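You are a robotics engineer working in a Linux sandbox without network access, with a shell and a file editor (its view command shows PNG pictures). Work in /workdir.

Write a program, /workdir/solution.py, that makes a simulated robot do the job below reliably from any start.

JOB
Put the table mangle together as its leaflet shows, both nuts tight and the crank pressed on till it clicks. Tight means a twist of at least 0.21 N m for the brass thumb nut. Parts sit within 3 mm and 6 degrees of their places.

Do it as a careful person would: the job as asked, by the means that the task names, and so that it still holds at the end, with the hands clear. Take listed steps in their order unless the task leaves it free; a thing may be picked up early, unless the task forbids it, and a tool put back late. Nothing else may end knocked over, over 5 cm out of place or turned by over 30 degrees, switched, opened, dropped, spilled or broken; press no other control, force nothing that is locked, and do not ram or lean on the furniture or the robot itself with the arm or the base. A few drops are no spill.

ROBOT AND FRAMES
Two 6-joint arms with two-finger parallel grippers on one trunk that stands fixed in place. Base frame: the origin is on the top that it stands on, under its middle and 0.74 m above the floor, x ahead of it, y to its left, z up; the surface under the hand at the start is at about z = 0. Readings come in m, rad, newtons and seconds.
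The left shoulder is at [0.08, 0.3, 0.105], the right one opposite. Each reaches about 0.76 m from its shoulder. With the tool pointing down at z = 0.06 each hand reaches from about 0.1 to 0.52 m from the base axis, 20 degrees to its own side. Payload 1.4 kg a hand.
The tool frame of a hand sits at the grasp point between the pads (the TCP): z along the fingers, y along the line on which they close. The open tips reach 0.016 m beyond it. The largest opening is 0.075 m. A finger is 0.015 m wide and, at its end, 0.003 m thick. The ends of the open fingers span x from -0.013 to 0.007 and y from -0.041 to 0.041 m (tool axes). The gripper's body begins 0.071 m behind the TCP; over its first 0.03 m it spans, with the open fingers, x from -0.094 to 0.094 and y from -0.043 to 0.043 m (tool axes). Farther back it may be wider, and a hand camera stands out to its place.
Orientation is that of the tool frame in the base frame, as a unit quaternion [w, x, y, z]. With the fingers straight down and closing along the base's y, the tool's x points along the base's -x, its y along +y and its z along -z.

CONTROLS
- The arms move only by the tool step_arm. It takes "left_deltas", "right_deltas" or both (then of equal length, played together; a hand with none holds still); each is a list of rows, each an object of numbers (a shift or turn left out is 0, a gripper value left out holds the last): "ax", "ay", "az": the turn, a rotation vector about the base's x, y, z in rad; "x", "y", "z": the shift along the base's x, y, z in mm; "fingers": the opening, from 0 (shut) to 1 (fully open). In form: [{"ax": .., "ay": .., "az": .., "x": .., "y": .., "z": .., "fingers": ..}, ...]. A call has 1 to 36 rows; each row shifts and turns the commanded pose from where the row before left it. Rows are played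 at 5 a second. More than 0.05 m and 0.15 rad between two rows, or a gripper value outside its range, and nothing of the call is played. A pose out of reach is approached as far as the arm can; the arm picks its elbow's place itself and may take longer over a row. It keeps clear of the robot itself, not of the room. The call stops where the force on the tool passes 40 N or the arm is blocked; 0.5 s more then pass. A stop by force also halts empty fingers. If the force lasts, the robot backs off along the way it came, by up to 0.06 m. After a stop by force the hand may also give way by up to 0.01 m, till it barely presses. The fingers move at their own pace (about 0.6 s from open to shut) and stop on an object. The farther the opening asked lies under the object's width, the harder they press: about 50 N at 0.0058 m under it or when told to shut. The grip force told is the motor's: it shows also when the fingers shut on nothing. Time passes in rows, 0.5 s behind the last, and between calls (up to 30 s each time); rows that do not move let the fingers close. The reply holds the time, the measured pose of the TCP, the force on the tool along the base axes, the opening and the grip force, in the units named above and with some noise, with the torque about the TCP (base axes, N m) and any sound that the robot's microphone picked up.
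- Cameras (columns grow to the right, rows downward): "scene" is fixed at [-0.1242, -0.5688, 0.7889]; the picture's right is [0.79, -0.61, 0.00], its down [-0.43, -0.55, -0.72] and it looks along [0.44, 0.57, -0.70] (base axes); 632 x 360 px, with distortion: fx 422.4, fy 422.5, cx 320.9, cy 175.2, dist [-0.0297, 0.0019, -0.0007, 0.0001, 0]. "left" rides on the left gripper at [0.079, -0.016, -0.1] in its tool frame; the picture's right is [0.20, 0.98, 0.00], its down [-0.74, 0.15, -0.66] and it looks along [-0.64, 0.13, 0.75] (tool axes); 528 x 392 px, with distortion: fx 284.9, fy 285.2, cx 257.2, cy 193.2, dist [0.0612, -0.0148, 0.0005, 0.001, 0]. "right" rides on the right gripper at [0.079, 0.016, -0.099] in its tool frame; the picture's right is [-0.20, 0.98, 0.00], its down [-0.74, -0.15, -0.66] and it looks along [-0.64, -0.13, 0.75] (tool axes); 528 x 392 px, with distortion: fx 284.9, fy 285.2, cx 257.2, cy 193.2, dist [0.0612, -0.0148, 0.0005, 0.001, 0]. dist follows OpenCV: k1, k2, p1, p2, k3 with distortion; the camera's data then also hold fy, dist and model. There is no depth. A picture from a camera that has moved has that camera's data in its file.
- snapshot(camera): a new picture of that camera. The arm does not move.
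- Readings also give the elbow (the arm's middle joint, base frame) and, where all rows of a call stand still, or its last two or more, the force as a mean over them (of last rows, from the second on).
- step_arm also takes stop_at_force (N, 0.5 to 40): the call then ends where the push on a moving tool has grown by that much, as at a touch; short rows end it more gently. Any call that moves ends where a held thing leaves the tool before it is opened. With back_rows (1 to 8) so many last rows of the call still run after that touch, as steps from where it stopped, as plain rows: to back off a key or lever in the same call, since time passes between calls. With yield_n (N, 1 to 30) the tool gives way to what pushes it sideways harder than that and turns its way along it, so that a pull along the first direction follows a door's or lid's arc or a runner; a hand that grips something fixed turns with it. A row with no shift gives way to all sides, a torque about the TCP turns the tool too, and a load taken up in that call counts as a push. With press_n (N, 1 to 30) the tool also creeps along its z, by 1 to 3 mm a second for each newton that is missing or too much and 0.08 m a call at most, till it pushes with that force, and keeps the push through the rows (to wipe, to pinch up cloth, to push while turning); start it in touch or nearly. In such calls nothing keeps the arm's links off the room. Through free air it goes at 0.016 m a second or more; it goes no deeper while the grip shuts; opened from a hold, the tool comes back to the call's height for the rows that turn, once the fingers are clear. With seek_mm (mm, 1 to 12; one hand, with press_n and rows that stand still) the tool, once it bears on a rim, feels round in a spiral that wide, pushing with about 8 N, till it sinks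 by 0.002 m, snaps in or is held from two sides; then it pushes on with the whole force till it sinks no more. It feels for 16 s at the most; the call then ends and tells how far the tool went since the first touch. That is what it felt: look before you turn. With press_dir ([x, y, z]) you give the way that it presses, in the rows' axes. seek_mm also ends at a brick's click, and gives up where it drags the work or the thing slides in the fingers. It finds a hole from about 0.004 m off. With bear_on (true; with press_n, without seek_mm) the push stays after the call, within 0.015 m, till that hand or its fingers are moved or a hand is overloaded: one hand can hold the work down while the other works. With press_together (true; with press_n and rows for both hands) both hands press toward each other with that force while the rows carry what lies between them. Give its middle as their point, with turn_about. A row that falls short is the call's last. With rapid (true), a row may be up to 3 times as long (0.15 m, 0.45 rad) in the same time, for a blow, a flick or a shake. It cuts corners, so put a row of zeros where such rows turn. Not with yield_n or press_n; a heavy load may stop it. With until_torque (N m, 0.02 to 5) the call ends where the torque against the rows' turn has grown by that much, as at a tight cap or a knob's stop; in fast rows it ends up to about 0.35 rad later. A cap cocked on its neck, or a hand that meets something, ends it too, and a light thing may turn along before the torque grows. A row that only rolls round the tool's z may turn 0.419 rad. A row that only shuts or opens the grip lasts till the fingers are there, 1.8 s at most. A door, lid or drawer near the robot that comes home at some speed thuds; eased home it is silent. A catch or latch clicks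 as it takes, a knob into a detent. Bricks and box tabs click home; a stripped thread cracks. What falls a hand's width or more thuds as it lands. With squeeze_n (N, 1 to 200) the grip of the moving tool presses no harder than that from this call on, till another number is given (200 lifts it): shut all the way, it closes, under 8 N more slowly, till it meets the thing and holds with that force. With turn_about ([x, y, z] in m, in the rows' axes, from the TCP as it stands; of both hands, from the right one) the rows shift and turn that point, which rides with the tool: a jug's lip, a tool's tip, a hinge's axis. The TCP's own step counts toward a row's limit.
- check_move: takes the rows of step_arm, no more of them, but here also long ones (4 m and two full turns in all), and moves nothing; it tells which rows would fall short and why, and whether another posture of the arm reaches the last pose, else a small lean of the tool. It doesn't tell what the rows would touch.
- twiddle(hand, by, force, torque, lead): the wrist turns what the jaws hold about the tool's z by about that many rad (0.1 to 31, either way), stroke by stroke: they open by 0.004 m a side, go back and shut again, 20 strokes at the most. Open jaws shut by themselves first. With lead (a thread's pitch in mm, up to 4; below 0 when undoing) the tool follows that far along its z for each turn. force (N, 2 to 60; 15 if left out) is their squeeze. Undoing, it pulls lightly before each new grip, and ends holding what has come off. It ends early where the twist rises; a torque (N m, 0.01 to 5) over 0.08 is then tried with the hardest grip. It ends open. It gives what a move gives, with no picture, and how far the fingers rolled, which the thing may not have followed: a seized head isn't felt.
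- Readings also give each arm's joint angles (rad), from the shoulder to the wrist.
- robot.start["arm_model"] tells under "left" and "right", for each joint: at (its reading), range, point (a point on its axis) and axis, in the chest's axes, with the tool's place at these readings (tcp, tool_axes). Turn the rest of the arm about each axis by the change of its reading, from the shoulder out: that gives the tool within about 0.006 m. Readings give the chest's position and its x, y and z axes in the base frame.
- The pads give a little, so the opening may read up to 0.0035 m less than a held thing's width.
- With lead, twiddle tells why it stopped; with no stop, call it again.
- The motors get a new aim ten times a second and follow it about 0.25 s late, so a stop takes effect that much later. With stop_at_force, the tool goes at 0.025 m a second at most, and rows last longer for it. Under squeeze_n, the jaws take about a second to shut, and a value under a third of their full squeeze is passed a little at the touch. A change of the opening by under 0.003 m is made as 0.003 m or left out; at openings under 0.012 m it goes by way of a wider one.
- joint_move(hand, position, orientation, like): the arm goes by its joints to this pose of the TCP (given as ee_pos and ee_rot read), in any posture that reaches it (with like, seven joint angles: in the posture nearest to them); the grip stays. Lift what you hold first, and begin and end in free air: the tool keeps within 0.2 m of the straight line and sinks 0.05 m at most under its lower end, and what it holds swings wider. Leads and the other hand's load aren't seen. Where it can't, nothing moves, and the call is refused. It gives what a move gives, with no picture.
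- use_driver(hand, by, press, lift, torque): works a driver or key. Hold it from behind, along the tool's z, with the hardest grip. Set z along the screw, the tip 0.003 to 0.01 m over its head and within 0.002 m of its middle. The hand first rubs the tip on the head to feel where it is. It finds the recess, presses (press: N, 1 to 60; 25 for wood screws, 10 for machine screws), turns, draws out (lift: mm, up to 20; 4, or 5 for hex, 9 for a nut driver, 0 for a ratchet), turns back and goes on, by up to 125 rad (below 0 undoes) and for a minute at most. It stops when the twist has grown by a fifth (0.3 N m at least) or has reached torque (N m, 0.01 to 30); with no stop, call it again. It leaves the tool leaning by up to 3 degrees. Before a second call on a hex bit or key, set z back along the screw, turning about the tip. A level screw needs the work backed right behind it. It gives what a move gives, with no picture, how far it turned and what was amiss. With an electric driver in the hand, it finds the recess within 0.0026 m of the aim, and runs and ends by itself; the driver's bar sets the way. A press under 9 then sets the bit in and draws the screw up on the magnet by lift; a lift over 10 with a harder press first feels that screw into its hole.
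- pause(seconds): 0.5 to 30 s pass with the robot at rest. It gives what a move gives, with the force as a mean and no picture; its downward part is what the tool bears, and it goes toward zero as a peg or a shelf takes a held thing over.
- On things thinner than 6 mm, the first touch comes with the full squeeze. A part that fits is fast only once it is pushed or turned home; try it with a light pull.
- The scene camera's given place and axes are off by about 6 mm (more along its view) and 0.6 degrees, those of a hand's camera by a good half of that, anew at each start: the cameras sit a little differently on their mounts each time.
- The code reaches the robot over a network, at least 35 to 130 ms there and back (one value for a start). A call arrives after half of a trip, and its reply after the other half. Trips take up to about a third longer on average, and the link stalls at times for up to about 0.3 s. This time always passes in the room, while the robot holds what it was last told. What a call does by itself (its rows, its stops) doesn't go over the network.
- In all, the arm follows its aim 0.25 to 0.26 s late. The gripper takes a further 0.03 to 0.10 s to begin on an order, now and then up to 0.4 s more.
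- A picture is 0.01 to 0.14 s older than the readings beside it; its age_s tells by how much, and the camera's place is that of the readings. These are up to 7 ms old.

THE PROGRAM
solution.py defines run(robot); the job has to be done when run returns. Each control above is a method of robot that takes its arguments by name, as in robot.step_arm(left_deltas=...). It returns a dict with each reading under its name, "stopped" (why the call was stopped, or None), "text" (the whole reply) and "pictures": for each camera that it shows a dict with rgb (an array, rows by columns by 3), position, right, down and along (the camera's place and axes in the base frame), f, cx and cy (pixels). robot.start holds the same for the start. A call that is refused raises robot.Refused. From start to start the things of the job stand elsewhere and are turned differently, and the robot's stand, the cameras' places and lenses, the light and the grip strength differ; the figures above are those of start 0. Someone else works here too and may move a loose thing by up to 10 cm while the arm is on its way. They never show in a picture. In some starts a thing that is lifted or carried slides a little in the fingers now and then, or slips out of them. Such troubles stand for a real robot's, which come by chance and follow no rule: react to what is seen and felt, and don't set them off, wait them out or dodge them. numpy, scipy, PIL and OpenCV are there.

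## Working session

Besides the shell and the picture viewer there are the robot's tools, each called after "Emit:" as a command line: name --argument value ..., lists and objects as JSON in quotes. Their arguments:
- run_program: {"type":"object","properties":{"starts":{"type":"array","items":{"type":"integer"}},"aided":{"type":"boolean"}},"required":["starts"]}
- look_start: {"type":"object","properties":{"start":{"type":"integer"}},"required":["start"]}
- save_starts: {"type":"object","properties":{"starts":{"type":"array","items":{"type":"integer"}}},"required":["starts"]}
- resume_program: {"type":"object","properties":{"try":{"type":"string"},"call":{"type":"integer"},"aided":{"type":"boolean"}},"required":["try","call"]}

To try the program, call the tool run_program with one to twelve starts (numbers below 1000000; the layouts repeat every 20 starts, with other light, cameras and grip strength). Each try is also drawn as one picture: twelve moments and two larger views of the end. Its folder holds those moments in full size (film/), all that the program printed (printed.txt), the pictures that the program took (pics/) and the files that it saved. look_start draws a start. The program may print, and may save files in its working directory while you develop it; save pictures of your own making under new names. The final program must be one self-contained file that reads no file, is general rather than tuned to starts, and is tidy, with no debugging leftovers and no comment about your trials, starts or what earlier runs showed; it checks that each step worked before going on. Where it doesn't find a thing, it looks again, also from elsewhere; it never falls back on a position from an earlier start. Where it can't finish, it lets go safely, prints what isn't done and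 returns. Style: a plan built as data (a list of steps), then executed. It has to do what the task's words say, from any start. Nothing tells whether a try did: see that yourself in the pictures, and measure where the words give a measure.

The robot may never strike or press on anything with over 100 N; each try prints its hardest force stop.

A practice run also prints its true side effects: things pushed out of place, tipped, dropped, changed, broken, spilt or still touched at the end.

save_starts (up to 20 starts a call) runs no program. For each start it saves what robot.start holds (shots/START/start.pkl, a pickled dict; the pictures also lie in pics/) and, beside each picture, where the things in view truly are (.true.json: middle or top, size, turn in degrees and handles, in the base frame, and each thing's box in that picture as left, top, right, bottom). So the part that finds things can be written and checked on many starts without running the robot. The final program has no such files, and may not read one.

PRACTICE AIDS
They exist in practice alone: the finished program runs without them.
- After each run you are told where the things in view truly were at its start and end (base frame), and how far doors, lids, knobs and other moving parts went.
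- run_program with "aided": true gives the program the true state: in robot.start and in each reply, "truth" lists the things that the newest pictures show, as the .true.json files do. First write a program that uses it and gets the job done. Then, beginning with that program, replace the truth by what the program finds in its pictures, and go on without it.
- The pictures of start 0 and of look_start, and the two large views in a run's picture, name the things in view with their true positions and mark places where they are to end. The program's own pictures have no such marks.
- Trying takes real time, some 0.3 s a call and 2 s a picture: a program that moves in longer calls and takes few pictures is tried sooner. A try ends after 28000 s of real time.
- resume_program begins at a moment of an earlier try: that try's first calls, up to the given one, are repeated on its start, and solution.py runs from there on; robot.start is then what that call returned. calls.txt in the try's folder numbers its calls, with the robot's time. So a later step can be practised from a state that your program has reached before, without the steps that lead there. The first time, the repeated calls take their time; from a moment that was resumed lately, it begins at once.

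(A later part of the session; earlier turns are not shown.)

```bash
cd /workdir; ls src dev runs; wc -l src/* dev/*.py
```

```text
dev:
ba0.py
cams004.pkl
e1.py
e2.py
e3.py
e4.py
e5.py
feas.py
fing.py
fr.pkl
fr.py
harness.py
kc.pkl
kc.py
kc2.py
kin0.py
lay.py
lib.py
lm.py
m.py
mk.sh
models.py
mont.py
ov0.py
parts.py
tri.py
truth.py
vl.py
x1.py
xlib.py

runs:
002_start1
003_start0
004_start0
005_start0
006_start0
006_start2
006_start5
006_start9
007_start1
008_start0

src:
10_geometry.py
20_models.py
30_vision.py
40_arm.py
50_belief.py
60_planning.py
65_grasping.py
70_robot.py
80_handling.py
   284 src/10_geometry.py
    84 src/20_models.py
   226 src/30_vision.py
   116 src/40_arm.py
   193 src/50_belief.py
   113 src/60_planning.py
   129 src/65_grasping.py
   158 src/70_robot.py
   163 src/80_handling.py
    32 dev/ba0.py
    12 dev/e1.py
    27 dev/e2.py
    35 dev/e3.py
    32 dev/e4.py
    36 dev/e5.py
    23 dev/feas.py
    17 dev/fing.py
    14 dev/fr.py
    57 dev/harness.py
    41 dev/kc.py
    53 dev/kc2.py
    19 dev/kin0.py
     9 dev/lay.py
    20 dev/lib.py
    15 dev/lm.py
    17 dev/m.py
    73 dev/models.py
    19 dev/mont.py
    13 dev/ov0.py
    31 dev/parts.py
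    21 dev/tri.py
    14 dev/truth.py
    61 dev/vl.py
    15 dev/x1.py
   113 dev/xlib.py
  2285 total
```

```bash
cd /workdir; cat src/00* src/10* src/20*
```

```text
import math
from collections import namedtuple
from functools import cached_property, lru_cache

import cv2
import numpy as np
from scipy.spatial import ConvexHull, cKDTree
from scipy.spatial.distance import cdist
from scipy.spatial.transform import Rotation

# ----------------------------------------------------------------------------
# Poses (4 x 4 matrices; lengths in mm, angles in rad)
# ----------------------------------------------------------------------------

DEG = math.pi / 180
X, Y, Z = np.eye(3)


def unit(v):
    v = np.asarray(v, float)
    return v / np.maximum(np.linalg.norm(v, axis=-1, keepdims=True), 1e-12)


def shift(x=0.0, y=0.0, z=0.0):
    pose = np.eye(4)
    pose[:3, 3] = x, y, z
    return pose


def turn(axis, angle=1.0):
    pose = np.eye(4)
    pose[:3, :3] = cv2.Rodrigues(np.asarray(axis, float) * angle)[0]
    return pose


def motion(v):
    """The pose of a shift v[:3] and a rotation vector v[3:]."""
    pose = turn(v[3:6])
    pose[:3, 3] = v[:3]
    return pose


def as_motion(pose):
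    return np.r_[pose[:3, 3], Rotation.from_matrix(pose[:3, :3]).as_rotvec()]


def inverse(pose):
    back = np.eye(4)
    back[:3, :3] = pose[:3, :3].T
    back[:3, 3] = -pose[:3, :3].T @ pose[:3, 3]
    return back


def apply(pose, points):
    """Points carried by a pose, or by each pose of a stack."""
    if pose.ndim > 2:
        return np.asarray(points, float) @ pose[..., :3, :3].swapaxes(-1, -2) + pose[..., None, :3, 3]
    return np.asarray(points, float) @ pose[:3, :3].T + pose[:3, 3]


def apart(a, b):
    """Distance and angle between two poses."""
    cosine = ((a[:3, :3] * b[:3, :3]).sum() - 1) / 2
    return np.linalg.norm(a[:3, 3] - b[:3, 3]), math.acos(min(1.0, max(-1.0, cosine)))


def blend(a, b, part):
    step = as_motion(inverse(a) @ b)
    return a @ motion(step * part)


def heading(pose):
    return math.atan2(pose[1, 0], pose[0, 0])


def wrap(angle, period=2 * math.pi):
    return (angle + period / 2) % period - period / 2


def spread(low, high, spacing):
    """Evenly spaced values from low to high, no farther apart than spacing."""
    return np.linspace(low, high, int(math.ceil(abs(high - low) / spacing)) + 1)


def thinned(points, spacing):
    return points[np.unique(np.round(points / spacing), axis=0, return_index=True)[1]]


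def across(axis):
    """Two unit vectors at right angles to an axis and to each other."""
    u = unit(np.cross(axis, X if abs(axis[0]) < 0.8 else Y))
    return u, np.cross(axis, u)


# ----------------------------------------------------------------------------
# Solids made of convex pieces
# ----------------------------------------------------------------------------

SKIN = 0.12


class Hull:
    """A convex polyhedron; a blended one has no edges that show."""

    def __init__(self, corners, colour, blended=False):
        self.corners, self.colour, self.blended = np.array(corners, float), colour, blended
        planes = []
        for plane in ConvexHull(self.corners).equations:
            if not any(np.abs(plane - known).max() < 1e-4 for known in planes):
                planes.append(plane)
        self.planes = np.array(planes)

    def moved(self, pose):
        return Hull(apply(pose, self.corners), self.colour, self.blended)

    def distance(self, points):
        return (points @ self.planes[:, :3].T + self.planes[:, 3]).max(-1)

    def entry(self, eye, rays):
        """Where each ray enters the piece (inf: nowhere)."""
        rate = rays @ self.planes[:, :3].T
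        height = self.planes[:, :3] @ eye + self.planes[:, 3] + SKIN
        reach = -height / np.where(np.abs(rate) < 1e-9, 1e-9, rate)
        near = np.where(rate < 0, reach, -np.inf).max(1)
        far = np.where(rate >= 0, reach, np.inf).min(1)
        return np.where((near < far) & (near > 0), near, np.inf)

    def creases(self, spacing):
        """Points on the edges and the edges' directions."""
        on = np.abs(self.corners @ self.planes[:, :3].T + self.planes[:, 3]) < 1e-3
        points, tangents = [], []
        for i, j in zip(*np.triu_indices(len(self.corners), 1)):
            side = self.corners[j] - self.corners[i]
            if (on[i] & on[j]).sum() >= 2 and np.linalg.norm(side) > 1.5:
                count = max(1, int(np.linalg.norm(side) / spacing))
                points.append(self.corners[i] + np.outer((np.arange(count) + 0.5) / count, side))
                tangents.append(np.tile(unit(side), (count, 1)))
        return np.vstack(points), np.vstack(tangents)

    def surface(self, spacing):
        points = [self.creases(spacing)[0], self.corners]
        for plane in self.planes:
            face = self.corners[np.abs(self.corners @ plane[:3] + plane[3]) < 1e-3]
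            axes = np.array(across(plane[:3]))
            spans = [spread(side.min(), side.max(), spacing) for side in axes @ face.T]
            grid = np.stack(np.meshgrid(*spans), -1).reshape(-1, 2) @ axes - plane[3] * plane[:3]
            points.append(grid[self.distance(grid) < 0.01])
        return np.vstack(points)


class Rod:
    """A round bar from a to b; a blended one has no rims that show."""

    def __init__(self, a, b, radius, colour, blended=False):
        self.a, self.b = np.array(a, float), np.array(b, float)
        self.radius, self.colour, self.blended = radius, colour, blended
        self.length = np.linalg.norm(self.b - self.a)
        self.axis = (self.b - self.a) / self.length
        u, v = across(self.axis)
        self.corners = np.array([end + radius * (i * u + j * v) for end in (self.a, self.b)
                                 for i in (-1, 1) for j in (-1, 1)])

    def moved(self, pose):
        return Rod(apply(pose, self.a), apply(pose, self.b), self.radius, self.colour, self.blended)

    def distance(self, points):
        along = (points - self.a) @ self.axis
        radial = np.linalg.norm(points - self.a - along[..., None] * self.axis, axis=-1)
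        return np.maximum(radial - self.radius, np.abs(along - self.length / 2) - self.length / 2)

    def entry(self, eye, rays):
        start, rate = (eye - self.a) @ self.axis, rays @ self.axis
        offset, flat = eye - self.a - start * self.axis, rays - np.outer(rate, self.axis)
        a, b = (flat * flat).sum(1) + 1e-12, flat @ offset
        square = b * b - a * (offset @ offset - (self.radius - SKIN) ** 2)
        root = np.sqrt(np.maximum(square, 0))
        rate = np.where(np.abs(rate) < 1e-9, 1e-9, rate)
        ends = (SKIN - start) / rate, (self.length - SKIN - start) / rate
        near = np.maximum((-b - root) / a, np.minimum(*ends))
        far = np.minimum((-b + root) / a, np.maximum(*ends))
        return np.where((square > 0) & (near < far) & (near > 0), near, np.inf)

    def creases(self, spacing):
        rims = [circle(end, self.axis, self.radius, spacing) for end in (self.a, self.b)]
        return np.vstack([rim[0] for rim in rims]), np.vstack([rim[1] for rim in rims])

    def surface(self, spacing):
        rings = [(self.a + self.axis * along, self.radius) for along in spread(0, self.length, spacing)]
        rings += [(end, radius) for end in (self.a, self.b) for radius in np.arange(0.1, self.radius, spacing)]
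        return np.vstack([circle(centre, self.axis, radius, spacing)[0] for centre, radius in rings])

    def outline(self, eye, spacing):
        """Points on the two lines where the bar turns away from the eye."""
        offset = eye - self.a - ((eye - self.a) @ self.axis) * self.axis
        cosine = self.radius / max(np.linalg.norm(offset), 1e-6)
        if cosine > 0.9:
            return np.zeros((0, 3))
        toward, side = unit(offset), np.cross(self.axis, unit(offset))
        count = max(2, int(self.length / spacing))
        line = self.a + np.outer((np.arange(count) + 0.5) / count, self.b - self.a)
        sine = math.sqrt(1 - cosine ** 2)
        return np.vstack([line + self.radius * (cosine * toward + s * sine * side) for s in (-1, 1)])


def circle(centre, axis, radius, spacing):
    u, v = across(axis)
    angles = np.linspace(0, 2 * math.pi, max(14, int(2 * math.pi * radius / spacing)), endpoint=False)
    cos, sin = np.cos(angles)[:, None], np.sin(angles)[:, None]
    return centre + radius * (cos * u + sin * v), cos * v - sin * u


def box(xs, ys, zs, colour, blended=False):
    return Hull([(x, y, z) for x in xs for y in ys for z in zs], colour, blended)


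def prism(profile, ys, colour):
    """A profile in x and z, drawn out along y."""
    return Hull([(x, y, z) for x, z in profile for y in ys], colour)


def bore(centre, axis, radius):
    """The mouth of a hole, as a dark disc that lies in the face."""
    centre, axis = np.array(centre, float), np.array(axis, float)
    return Rod(centre - 0.5 * axis, centre + 0.05 * axis, radius, "hole")


class Solid:
    """A rigid thing: its pieces, and points on the edges that can show in a picture."""

    def __init__(self, pieces, spacing):
        self.pieces, self.spacing = pieces, spacing
        self.colours = np.array([piece.colour for piece in pieces] + [""])
        self.blended = np.array([piece.blended for piece in pieces])
        self.corners = np.vstack([piece.corners for piece in pieces])
        self.middles = np.array([piece.corners.mean(0) for piece in pieces])
        self.radii = np.array([np.linalg.norm(piece.corners - middle, axis=1).max()
                               for piece, middle in zip(pieces, self.middles)])
        found = [self._open_creases(index) for index in range(len(pieces))]
        self.points, self.tangents, self.owners = (np.concatenate(part) for part in zip(*found))

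    def _open_creases(self, index):
        """A piece's edges without those that are buried or lie in a flat face."""
        piece = self.pieces[index]
        points, tangents = piece.creases(self.spacing)
        if piece.blended:
            keep = np.zeros(len(points), bool)
        elif piece.colour == "hole":
            keep = (points - piece.a) @ piece.axis > piece.length / 2
        else:
            u = unit(np.cross(tangents, (0.31, 0.57, 0.76)))
            v = np.cross(tangents, u)
            ring = np.stack([points + 0.3 * (math.cos(a) * u + math.sin(a) * v)
                             for a in np.linspace(0.1, 0.1 + 2 * math.pi, 24, endpoint=False)], 1)
            filled = (self.distance(ring) < 0.02).mean(1)
            keep = (filled < 0.8) & (np.abs(filled - 0.5) > 0.1)
        return points[keep], tangents[keep], np.full(keep.sum(), index)

    @cached_property
    def surface(self):
        return thinned(np.vstack([piece.surface(2.5) for piece in self.pieces]), 1.8)

    def distance(self, points):
        return np.min([piece.distance(points) for piece in self.pieces], 0)

    def cast(self, eye, rays):
        """For unit rays: how far to the first piece, and which it is (-1: none)."""
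        depth, which = np.full(len(rays), np.inf), np.full(len(rays), -1)
        offsets = self.middles - eye
        passing = (offsets ** 2).sum(1) - (rays @ offsets.T) ** 2 < self.radii ** 2
        for index in np.flatnonzero(passing.any(0)):
            rows = np.flatnonzero(passing[:, index])
            entry = self.pieces[index].entry(eye, rays[rows])
            nearer = entry < depth[rows]
            depth[rows[nearer]], which[rows[nearer]] = entry[nearer], index
        return depth, which

    def edges(self, eye):
        """Points, directions and pieces of all edges and outlines, seen or hidden."""
        found = [(self.points, self.tangents, self.owners)]
        for index, piece in enumerate(self.pieces):
            if isinstance(piece, Rod) and piece.length > 2:
                line = piece.outline(eye, self.spacing)
                found.append((line, np.tile(piece.axis, (len(line), 1)), np.full(len(line), index)))
        return (np.concatenate(part) for part in zip(*found))


# ----------------------------------------------------------------------------
# The mangle. The frame's origin is under its middle, y runs along the rollers
# to the left, x from the front board to the rear one.
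# ----------------------------------------------------------------------------

POST_Y, POST_TOP, STUD_X, STUD_TOP, PILLAR_TOP = 124.0, 122.8, 22.5, 182.0, 156.2
PIN_X, PIN_Y, SHELF_TOP, PIN_TOP = 48.2, 75.0, 66.8, 79.6
BASE_TOP, CHANNEL_FLOOR = 15.6, 40.0
BOTH = (-1, 1)


def frame_solid():
    top, bead = BASE_TOP, 6.2
    a, b = 77.5 - bead, 145 - bead
    pieces = [box((-a, a), (-b, b), (0, top), "green", True)]
    for s in BOTH:
        pieces += [Rod((s * a, -b, top - bead), (s * a, b, top - bead), bead, "green", True),
                   Rod((-a, s * b, top - bead), (a, s * b, top - bead), bead, "green", True),
                   box((-14.1, 14.1), (s * 112.3, s * 135.6), (top, 50), "green"),
                   Rod((-s * STUD_X, s * POST_Y, PILLAR_TOP), (-s * STUD_X, s * POST_Y, STUD_TOP), 2.85, "steel")]
        for t in BOTH:
            pillar, pin = np.array([t * STUD_X, s * POST_Y, 0]), np.array([t * PIN_X, s * PIN_Y, 0])
            pieces += [box((t * 14.1, t * 30.6), (s * 112.3, s * 135.6), (top, POST_TOP), "green"),
                       box((t * 6.6, t * 14.1), (s * 112.3, s * 115.6), (50, POST_TOP), "green"),
                       box((t * 6.6, t * 14.1), (s * 132.3, s * 135.6), (50, POST_TOP), "green"),
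                       prism([(t * 30.6, top), (t * 55, top), (t * 30.6, 47)], (s * 112.3, s * 135.6), "green"),
                       Rod(pillar + POST_TOP * Z, pillar + PILLAR_TOP * Z, 6.1, "steel"),
                       box((t * 32.2, t * 71.9), (s * 66.25, s * 83.75), (62.7, SHELF_TOP), "green"),
                       Rod(pin + SHELF_TOP * Z, pin + PIN_TOP * Z, 3.55, "steel"),
                       Rod(pin + top * Z, pin + 62.7 * Z, 6.9, "green", True)]
    return Solid(pieces, 3.5)


def notched(plain, open_side, colour):
    """A slide block from its plain face to the face with the shaft's notch."""
    deep = math.copysign(6.3, open_side - plain)
    floor, knee = open_side - deep, open_side - 0.62 * deep
    pieces = [box((-13.5, 13.5), (-7.5, 7.5), (plain, floor), colour)]
    for t in BOTH:
        pieces += [prism([(t * 13.5, floor), (t * 13.5, knee), (t * 4.7, knee), (t * 1.6, floor)], (-7.5, 7.5), colour),
                   prism([(t * 13.5, knee), (t * 13.5, open_side), (t * 6.3, open_side), (t * 4.7, knee)],
                         (-7.5, 7.5), colour)]
    return pieces


def roller_solid(colour, right_end, stub=()):
    return Solid([Rod(-110 * Y, 110 * Y, 22, colour), Rod(110 * Y, 140 * Y, 5.6, "steel"),
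                  Rod(-110 * Y, -right_end * Y, 5.6, "steel"), *stub], 3)


def beam_solid():
    rib = Hull([(x, s * y, z) for x in (-6.8, 6.8) for s in BOTH for y, z in ((84, 10), (45, 32))], "green")
    holes = [bore((-s * STUD_X, s * POST_Y, 10), Z, 3.5) for s in BOTH]
    return Solid([box((-30, 30), (-138, 138), (0, 10), "green"), rib, *holes], 3)


def board_solid():
    holes = [bore((-4, s * PIN_Y, 8), Z, 4.5) for s in BOTH]
    return Solid([box((-25, 25), (-100, 100), (0, 8), "wood"), box((13.5, 25), (-60, 60), (8, 22), "wood"), *holes], 2.5)


def crank_solid():
    """The origin is the mouth of the bore, which opens toward y; the arm points along x."""
    handle = [Rod((62, -start, 0), (62, -end, 0), radius, "handle")
              for start, end, radius in ((24, 40, 7.4), (40, 66, 9.6), (66, 76, 8.2))]
    return Solid([Rod(0 * Y, -24 * Y, 11, "green"), box((0, 68), (-16, -24), (-5.6, 5.6), "green"),
                  bore(0 * Y, Y, 4.6), *handle], 1.8)


def rest_solid():
    rails = [box((-58, 58), (s * 116, s * 128), (6, 26), "wood") for s in BOTH]
    lugs = [box((x - 4, x + 4), (s * 116, s * 128), (26, 36), "wood") for s in BOTH for x in (-49, -27, 27, 49)]
    return Solid([box((-62.5, 62.5), (-165, 165), (0, 6), "wood"), *rails, *lugs], 4)


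FRAME, REST, BEAM, BOARD, CRANK = frame_solid(), rest_solid(), beam_solid(), board_solid(), crank_solid()
BEARING = Solid(notched(0, 24, "bronze"), 1.3)
BLOCK = Solid(notched(26.5, 0, "white") + [Rod(26.5 * Z, 38 * Z, 4.5, "white")], 1.3)
SPRING = Solid([Rod(0 * Z, 26 * Z, 8.15, "red"), bore(26 * Z, Z, 5.4)], 1.3)
NUT = Solid([Rod(6 * Z, 16 * Z, 14, "brass"), Rod(0 * Z, 6 * Z, 7, "brass"), bore(16 * Z, Z, 3)], 1.5)
WOOD_ROLLER = roller_solid("wood", 140)
RUBBER_ROLLER = roller_solid("blue", 146, [Rod(-146 * Y, -162 * Y, 4, "steel")])cat: 'src/00*': No such file or directory
```

```bash
cd /workdir; cat src/30* src/40*
```

```text
# ----------------------------------------------------------------------------
# Pictures, and fitting solids to the edges in them
# ----------------------------------------------------------------------------

# hue from, hue to (degrees), saturation from, saturation to
COLOURS = {
    "green": (105, 168, 0.22, 2.0),
    "blue": (203, 235, 0.42, 2.0),
    "wood": (20, 58, 0.14, 0.78),
    "bronze": (10, 35, 0.60, 2.0),
    "handle": (8, 32, 0.45, 2.0),
    "brass": (35, 56, 0.58, 2.0),
    "red": (-18, 11, 0.45, 2.0),
    "white": (-180, 180, -1.0, 0.17),
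    "steel": (-180, 180, -1.0, 0.20),
    "grey": (-180, 180, -1.0, 0.16),
}
NEUTRAL = ("white", "steel", "grey")
GRIPPER_TINT = np.array([1.03, 1.0, 0.97], np.float32)
PROFILE_STEP = 0.5

Edges = namedtuple("Edges", "points owners pixels normals inner outer")


def sample(image, pixels):
    pixels = pixels.astype(np.float32)
    return cv2.remap(image, pixels[..., 0], pixels[..., 1], cv2.INTER_LINEAR,
                     borderMode=cv2.BORDER_REPLICATE)


class Shot:
    """A picture freed of distortion and colour cast, and its camera's pose as read."""

    def __init__(self, picture, on_hand=True):
        self.focal = np.array([picture["f"], picture.get("fy", picture["f"])])
        self.centre = np.array([picture["cx"], picture["cy"]])
        matrix = np.array([[self.focal[0], 0, self.centre[0]], [0, self.focal[1], self.centre[1]], [0, 0, 1]])
        rgb = np.asarray(picture["rgb"], np.float32)
        self.size = np.array(rgb.shape[1::-1])
        maps = cv2.initUndistortRectifyMap(matrix, np.array(picture.get("dist", np.zeros(5)), float), None,
                                           matrix, rgb.shape[1::-1], cv2.CV_32FC1)
        covered = (maps[0] >= 0) & (maps[0] <= self.size[0] - 1) & (maps[1] >= 0) & (maps[1] <= self.size[1] - 1)
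        self.margin = cv2.distanceTransform(np.pad(covered, 1).astype(np.uint8), cv2.DIST_L2, 3)[1:-1, 1:-1]
        if on_hand:
            body = rgb[-22:, 200:-200].reshape(-1, 3).mean(0)
            rgb = rgb * np.clip(body.mean() * GRIPPER_TINT / body, 0.85, 1.18)
        self.rgb = np.clip(cv2.remap(rgb, *maps, cv2.INTER_CUBIC, borderMode=cv2.BORDER_REPLICATE), 0, 290)
        smooth = cv2.GaussianBlur(self.rgb, (0, 0), 0.6)
        red, green, blue = smooth[..., 0], smooth[..., 1], smooth[..., 2]
        self.tone = np.dstack([(red + 2 * green + blue) / 4, 0.7 * (red - green), 0.35 * (red + green) - 0.7 * blue])
        self.hsv = cv2.cvtColor(cv2.GaussianBlur(self.rgb, (0, 0), 0.9) + 3, cv2.COLOR_RGB2HSV)
        self.masks = {}
        self.read = np.eye(4)
        axes = np.array([picture["right"], picture["down"], picture["along"]]).T
        self.read[:3, :3] = Rotation.from_matrix(axes).as_matrix()
        self.read[:3, 3] = 1000 * np.asarray(picture["position"])

    def mask(self, colour):
        """How well each pixel goes with a colour, from 0 to 1."""
        if colour not in self.masks:
            low, high, pale, deep = COLOURS[colour]
            hue, saturation = self.hsv[..., 0], self.hsv[..., 1]
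            off = np.abs((hue - (low + high) / 2 + 180) % 360 - 180) - (high - low) / 2
            fits = np.clip(0.5 + np.minimum(saturation - pale, deep - saturation) / 0.1, 0, 1)
            self.masks[colour] = fits if colour in NEUTRAL else fits * np.clip(0.5 - off / 8, 0, 1)
        return self.masks[colour]

    def project(self, points):
        return points[..., :2] / np.maximum(points[..., 2:], 1.0) * self.focal + self.centre

    def rays(self, pixels):
        flat = (np.asarray(pixels, float) - self.centre) / self.focal
        return unit(np.concatenate([flat, np.ones(flat.shape[:-1] + (1,))], -1))

    def shows(self, points, border=4):
        pixels = np.clip(self.project(points), 0, self.size - 1).astype(int)
        return (points[..., 2] > 25) & (self.margin[pixels[..., 1], pixels[..., 0]] > border)


def cast_all(placed, rays):
    """Depth and colour of the first solid along rays from the camera."""
    depth, colour = np.full(len(rays), np.inf), np.full(len(rays), "", "U8")
    for solid, pose in placed:
        found, which = solid.cast(inverse(pose)[:3, 3], rays @ pose[:3, :3])
        nearer = found < depth
        depth[nearer], colour[nearer] = found[nearer], solid.colours[which[nearer]]
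    return depth, colour


def visible_edges(shot, solid, pose, others=(), most=700, guard=2.5):
    """The edges of a solid that show, with the colours to be expected on their two sides."""
    points, tangents, owners = solid.edges(inverse(pose)[:3, 3])
    seen = apply(pose, points)
    pixels = shot.project(seen)
    along = shot.project(seen + 0.1 * tangents @ pose[:3, :3].T) - pixels
    distance = np.linalg.norm(seen, axis=1)
    foreshortening = np.linalg.norm(along, axis=1) * distance / (0.1 * shot.focal[0])
    rows = np.flatnonzero(shot.shows(seen) & (foreshortening > 0.25))
    rows = rows[cast_all([(solid, pose)], unit(seen[rows]))[0] > distance[rows] - 0.4]
    normals = unit(along[rows][:, ::-1] * (1, -1))

    def beside(gap):
        return shot.rays(np.vstack([pixels[rows] - gap * normals, pixels[rows] + gap * normals]))

    if len(others) and len(rows):
        free = (cast_all(others, beside(guard))[0].reshape(2, -1) > distance[rows] - 1.0).all(0)
        rows, normals = rows[free], normals[free]
    if len(rows) > most:
        pick = np.random.default_rng(0).permutation(len(rows))[:most]
        rows, normals = rows[pick], normals[pick]
    inner, outer = cast_all([(solid, pose), *others], beside(1.8))[1].reshape(2, -1)
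    real = (inner != outer) | ~solid.blended[owners[rows]]
    rows = rows[real]
    return Edges(points[rows], owners[rows], pixels[rows], normals[real], inner[real], outer[real])


def edge_profiles(shot, edges, reach):
    """Along each edge's normal: how strong a step there is, and how well its colours suit."""
    offsets = np.arange(-reach - 2, reach + 2.01, PROFILE_STEP)
    line = edges.pixels[:, None] + offsets[:, None] * edges.normals[:, None]
    tangent = edges.normals[:, None, ::-1] * (1, -1)
    tone = sum(sample(shot.tone, line + side * tangent) for side in (-1.0, 0.0, 1.0)) / 3
    step = tone[:, 5:-3] - tone[:, 3:-5]
    strength = np.linalg.norm(step, axis=2)
    level = tone[:, 4:-4, 0]
    suits = np.ones_like(strength)
    for colour in set(edges.inner) | set(edges.outer):
        for own, other, sign in ((edges.inner, edges.outer, 1), (edges.outer, edges.inner, -1)):
            rows = np.flatnonzero(own == colour)
            if not len(rows) or colour == "":
                continue
            if colour == "hole":
                suits[rows] *= np.where(sign * step[rows, :, 0] > 0, 1.0, 0.2)
                continue
            member = sample(shot.mask(colour), line[rows])
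            here, there = (member[:, :-8], member[:, 8:])[::sign]
            suits[rows] *= 0.12 + 0.88 * here
            differs = (other[rows] != colour) & (other[rows] != "hole")
            if colour not in NEUTRAL:
                suits[rows[differs]] *= 1 - np.where(other[rows[differs], None] == "", 0.7, 0.3) * there[differs]
    salient = strength ** 2 / (strength ** 2 + (2.5 + 0.035 * level) ** 2)
    peaks = np.zeros_like(suits)
    middle, before, after = strength[:, 1:-1], strength[:, :-2], strength[:, 2:]
    dominant = np.sqrt(strength / (cv2.dilate(strength, np.ones((1, 15), np.uint8)) + 1e-6))
    peaks[:, 1:-1] = ((middle >= before) & (middle > after)) * (salient * suits * dominant)[:, 1:-1]
    places = np.tile(offsets[4:-4], (len(peaks), 1))
    places[:, 1:-1] += PROFILE_STEP * np.clip(0.5 * (after - before) / np.maximum(2 * middle - before - after, 1e-6), -1, 1)
    return places, peaks


def pick_peaks(places, peaks, expected, spread):
    """For each edge the place and the worth of the best step near where it is expected."""
    worth = peaks * np.exp(-0.5 * ((places - expected[:, None]) / spread) ** 2)
    rows, best = np.arange(len(peaks)), worth.argmax(1)
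    return places[rows, best], peaks[rows, best] * (worth[rows, best] > 0.02)


Fit = namedtuple("Fit", "values information support count")


def fit_edges(shot, placing, covariance, others=(), start=None, rounds=4, most=700):
    """Find the values for which placing(values), a list of (solid, pose in the camera), suits the picture.

    The values are expected round zero with the given covariance. The result tells how much the picture
    alone says about them, and which share of the edges in view were found where they belong.
    """
    size = len(covariance)
    prior = np.linalg.inv(covariance)
    values = np.zeros(size) if start is None else np.array(start, float)
    root = np.linalg.cholesky(covariance)
    generator = np.random.default_rng(1)
    information, support, count = np.zeros((size, size)), 0.0, 0
    for index in range(rounds):
        placed = placing(values)
        nudged = [placing(values + 1e-3 * root[:, k]) for k in range(size)]
        found, slopes = [], []
        for k, (solid, pose) in enumerate(placed):
            edges = visible_edges(shot, solid, pose, [*placed[:k], *placed[k + 1:], *others], most // len(placed))
            found.append(edges)
            slopes.append(np.stack([((shot.project(apply(near[k][1], edges.points)) - edges.pixels)
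                                     * edges.normals).sum(1) / 1e-3 for near in nudged], 1))
        edges = Edges(*(np.concatenate(part) for part in zip(*found)))
        count = len(edges.points)
        if count < 8:
            return Fit(values, np.zeros((size, size)), 0.0, count)
        slope = np.vstack(slopes) @ np.linalg.inv(root)
        scale = (1.0, 0.3)[index] if index < min(2, rounds - 2) else 0.0
        reach = int(np.clip(2.8 * scale * np.percentile(np.linalg.norm(slope @ root, axis=1), 80), 5, 60))
        places, peaks = edge_profiles(shot, edges, reach)
        change = np.zeros(size)
        if scale:
            change = search_peaks(peaks, reach, slope, scale * root, values, prior, generator)
        for spread in (2.5, 1.6, 1.1, 0.9) if index < rounds - 1 else (1.1, 0.9, 0.9):
            target, worth = pick_peaks(places, peaks, slope @ change, spread)
            weight = worth / (1 + ((target - slope @ change) / (0.55 * spread)) ** 2) ** 2
            information = slope.T @ (slope * weight[:, None]) / 0.7 ** 2
            change = np.linalg.solve(information + prior, slope.T @ (weight * target) / 0.7 ** 2 - prior @ values)
        support = float((worth * (np.abs(target - slope @ change) < 1.1)).mean())
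        values = values + change
    return Fit(values, information, support, count)


def search_peaks(peaks, reach, slope, root, values, prior, generator):
    """Random search for the change of the values that lays most edges on steps."""
    rows = generator.permutation(len(peaks))[:260]
    peaks, slope = peaks[rows].astype(np.float32), slope[rows]
    changes = generator.normal(size=(1500, len(values))) @ root.T
    changes[0] = 0
    blur = max(1.2, reach / 9)
    for _ in range(7):
        half = int(2.5 * blur / PROFILE_STEP)
        bell = np.exp(-0.5 * (np.arange(-half, half + 1) * PROFILE_STEP / blur) ** 2).astype(np.float32)
        field = np.exp(cv2.dilate(np.log(peaks + 1e-3), np.ones((1, 3), np.uint8)))
        field = np.minimum(cv2.filter2D(field, -1, bell[None] / 3, borderType=cv2.BORDER_CONSTANT), 1.0)
        field[:, [0, -1]] = field.mean() / 2
        columns = np.clip((changes @ slope.T + reach) / PROFILE_STEP + 0.5, 0, field.shape[1] - 1).astype(int)
        total = values + changes
        score = field[np.arange(len(rows)), columns].mean(1) - 0.004 * ((total @ prior) * total).sum(1)
        best = changes[np.argsort(-score)[:25]]
        root = root * 0.62
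        changes = np.repeat(best, 30, 0) + generator.normal(size=(750, len(values))) @ root.T * 0.6
        changes[:25] = best
        blur = max(0.9, blur * 0.7)
    return best[0]


# ----------------------------------------------------------------------------
# The arm: kinematics and shape. Joints: base, shoulder, elbow, pitch, yaw, roll.
# ----------------------------------------------------------------------------

SIDE = {"left": 1, "right": -1}
UPPER, FORE, BEND = 264.0, math.hypot(245, 60), math.atan2(60, 245)
LINKS = np.array([(0, 0, 0), (20, 0, 105), (0, 0, UPPER), (-60, 0, 245), (0, 0, 74), (0, 0, 0), (44, 0, 166.4)])
AXES = (2, 1, 1, 1, 0, 2)
LOWEST = np.array([-2.58, -1.535, 0.035, -1.535, -1.535, -2.059])
HIGHEST = np.array([2.58, 2.059, 3.054, 1.535, 1.535, 2.059])
FULL_GAP, TIP = 75.0, 15.0


def arm_base(hand):
    return shift(60, 300 * SIDE[hand], 0)


def camera_mount(hand):
    mount = shift(79.2, -16 * SIDE[hand], -99.6)
    mount[:3, :3] = Rotation.from_euler("xyz", [-41.107, 0, 90 - 11.7 * SIDE[hand]], degrees=True).as_matrix()
    return mount


def link_poses(base, joints):
    """The poses of the six links and of the tool, for one set of joint angles or a stack of them."""
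    joints = np.asarray(joints, float)
    cos, sin = np.cos(joints), np.sin(joints)
    pose, poses = base, []
    for k, axis in enumerate(AXES):
        i, j = (axis + 1) % 3, (axis + 2) % 3
        step = np.tile(shift(*LINKS[k]), joints.shape[:-1] + (1, 1))
        step[..., i, i] = step[..., j, j] = cos[..., k]
        step[..., j, i], step[..., i, j] = sin[..., k], -sin[..., k]
        pose = pose @ step
        poses.append(pose)
    return poses + [pose @ shift(*LINKS[6])]


def solve_joints(base, tool):
    """Joint angles for a tool pose or a stack of them; nan where the arm is too short."""
    tool = inverse(base) @ tool
    wrist = tool[..., :3, 3] - tool[..., :3, :3] @ LINKS[6]
    swing = np.arctan2(wrist[..., 1], wrist[..., 0])
    cos, sin = np.cos(swing)[..., None], np.sin(swing)[..., None]
    out, side = cos * tool[..., 0, :] + sin * tool[..., 1, :], cos * tool[..., 1, :] - sin * tool[..., 0, :]
    pitch = np.arctan2(out[..., 2], tool[..., 2, 2]) % (2 * math.pi)
    far = np.hypot(wrist[..., 0], wrist[..., 1]) - LINKS[1, 0] - LINKS[4, 2] * np.sin(pitch)
    high = wrist[..., 2] - LINKS[1, 2] - LINKS[4, 2] * np.cos(pitch)
    cosine = (far ** 2 + high ** 2 - UPPER ** 2 - FORE ** 2) / (2 * UPPER * FORE)
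    elbow = np.arccos(np.where(np.abs(cosine) < 1, cosine, np.nan))
    shoulder = np.arctan2(far, high) - np.arctan2(FORE * np.sin(elbow), UPPER + FORE * np.cos(elbow))
    return np.stack([swing, shoulder, elbow + BEND, pitch - shoulder - elbow - BEND,
                     -np.arcsin(np.clip(side[..., 2], -1, 1)), np.arctan2(side[..., 0], side[..., 1])], -1)


def joint_room(joints):
    """How far the joints are from their limits, the stretched arm and the wrist's dead point."""
    room = np.minimum(joints - LOWEST, HIGHEST - joints).min(-1)
    room = np.minimum(room, np.minimum(joints[..., 2] - BEND - 0.3, 1.4 - np.abs(joints[..., 4])))
    return np.nan_to_num(room, nan=-9.0)


def finger_pieces(side, gap):
    def section(z, near, outer):
        part = (9.8 - z) / 66.8
        return [(x, y, z) for x in (near, -6 - 62 * part) for y in (-0.8 + 3.9 * part, outer)]

    tip = [(x, y, z) for x, z in ((7.9, 13.2), (-6, 9.8)) for y in (-0.8, 2.4)]
    knee, root = section(-13, 7.7, 7.2), section(-55.1, 7.9, 24.5)
    foot = [(x, y, -64) for x in (7.9, -68) for y in (4.1, 24.5)]
    return [Hull((np.array(corners) + gap / 2 * Y) * (1, side, 1), "grey") for corners in (tip + knee, knee + root + foot)]


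@lru_cache(maxsize=None)
def fingers_solid(gap):
    return Solid(finger_pieces(1, gap) + finger_pieces(-1, gap), 2.5)


OWN_PALM = Solid([box((-94, 12), (-75, 75), (-110, -62), "grey")], 50)
WRIST = Solid([box((-96, 12), (-45, 45), (-95, -62), "grey"), Rod((-44, 0, -95), (-44, 0, -200), 36, "grey"),
               Rod((-15, 0, -114), (100, 0, -108), 22, "grey")], 50)


def finger_balls():
    """Balls (x, y, z, radius) that fill the finger whose pad lies at y = 0."""
    balls = []
    for z, far, radius in ((13, -8, 2), (9.5, -11, 2), (5.5, -14, 2.3), (1, -17, 2.7), (-5, -22, 3.2), (-12, -28, 3.8),
                           (-21, -36, 5.5), (-32, -50, 8), (-45, -76, 10.5), (-59, -98, 13.5)):
        balls += [(x, radius, z, radius) for x in spread(far + radius, 8 - radius, 1.7 * radius)]
    return np.array(balls)


def ball_row(start, end, radius):
    count = int(np.linalg.norm(np.subtract(end, start)) / radius) + 2
    return [(*point, radius) for point in np.linspace(start, end, count)]


FINGER_BALLS = finger_balls()
LINK_BALLS = {
    1: np.array(ball_row((0, 0, 110), (0, 0, 215), 36) + [(0, 0, UPPER, 48)]),
    2: np.array(ball_row((-60, 0, 40), (-60, 0, 245), 33) + [(-55, 0, 30, 44)]),
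    3: np.array(ball_row((0, 0, 0), (-45, 0, 40), 36) + [(-66, 0, 74, 42)]),
    5: np.array(ball_row((0, 0, 0), (0, 0, 60), 36)),
}
BASE_BALLS = np.array(ball_row((0, 0, 20), (0, 0, 70), 44) + [(20, y, 105, 38) for y in (-14, 14)])


@lru_cache(maxsize=None)
def hand_balls(hand, gap):
    palm = [(x, y, -80, 13) for x in spread(-83, -1, 21) for y in spread(-31, 31, 23)]
    camera = camera_mount(hand)
    bracket = ball_row((-15, 0, -116), camera[:3, 3] - 14 * camera[:3, 2], 11) + [(*apply(camera, -12 * Z), 19)]
    fingers = [(FINGER_BALLS + (0, gap / 2, 0, 0)) * (1, s, 1, 1) for s in BOTH]
    return np.vstack([*fingers, palm, bracket])
```

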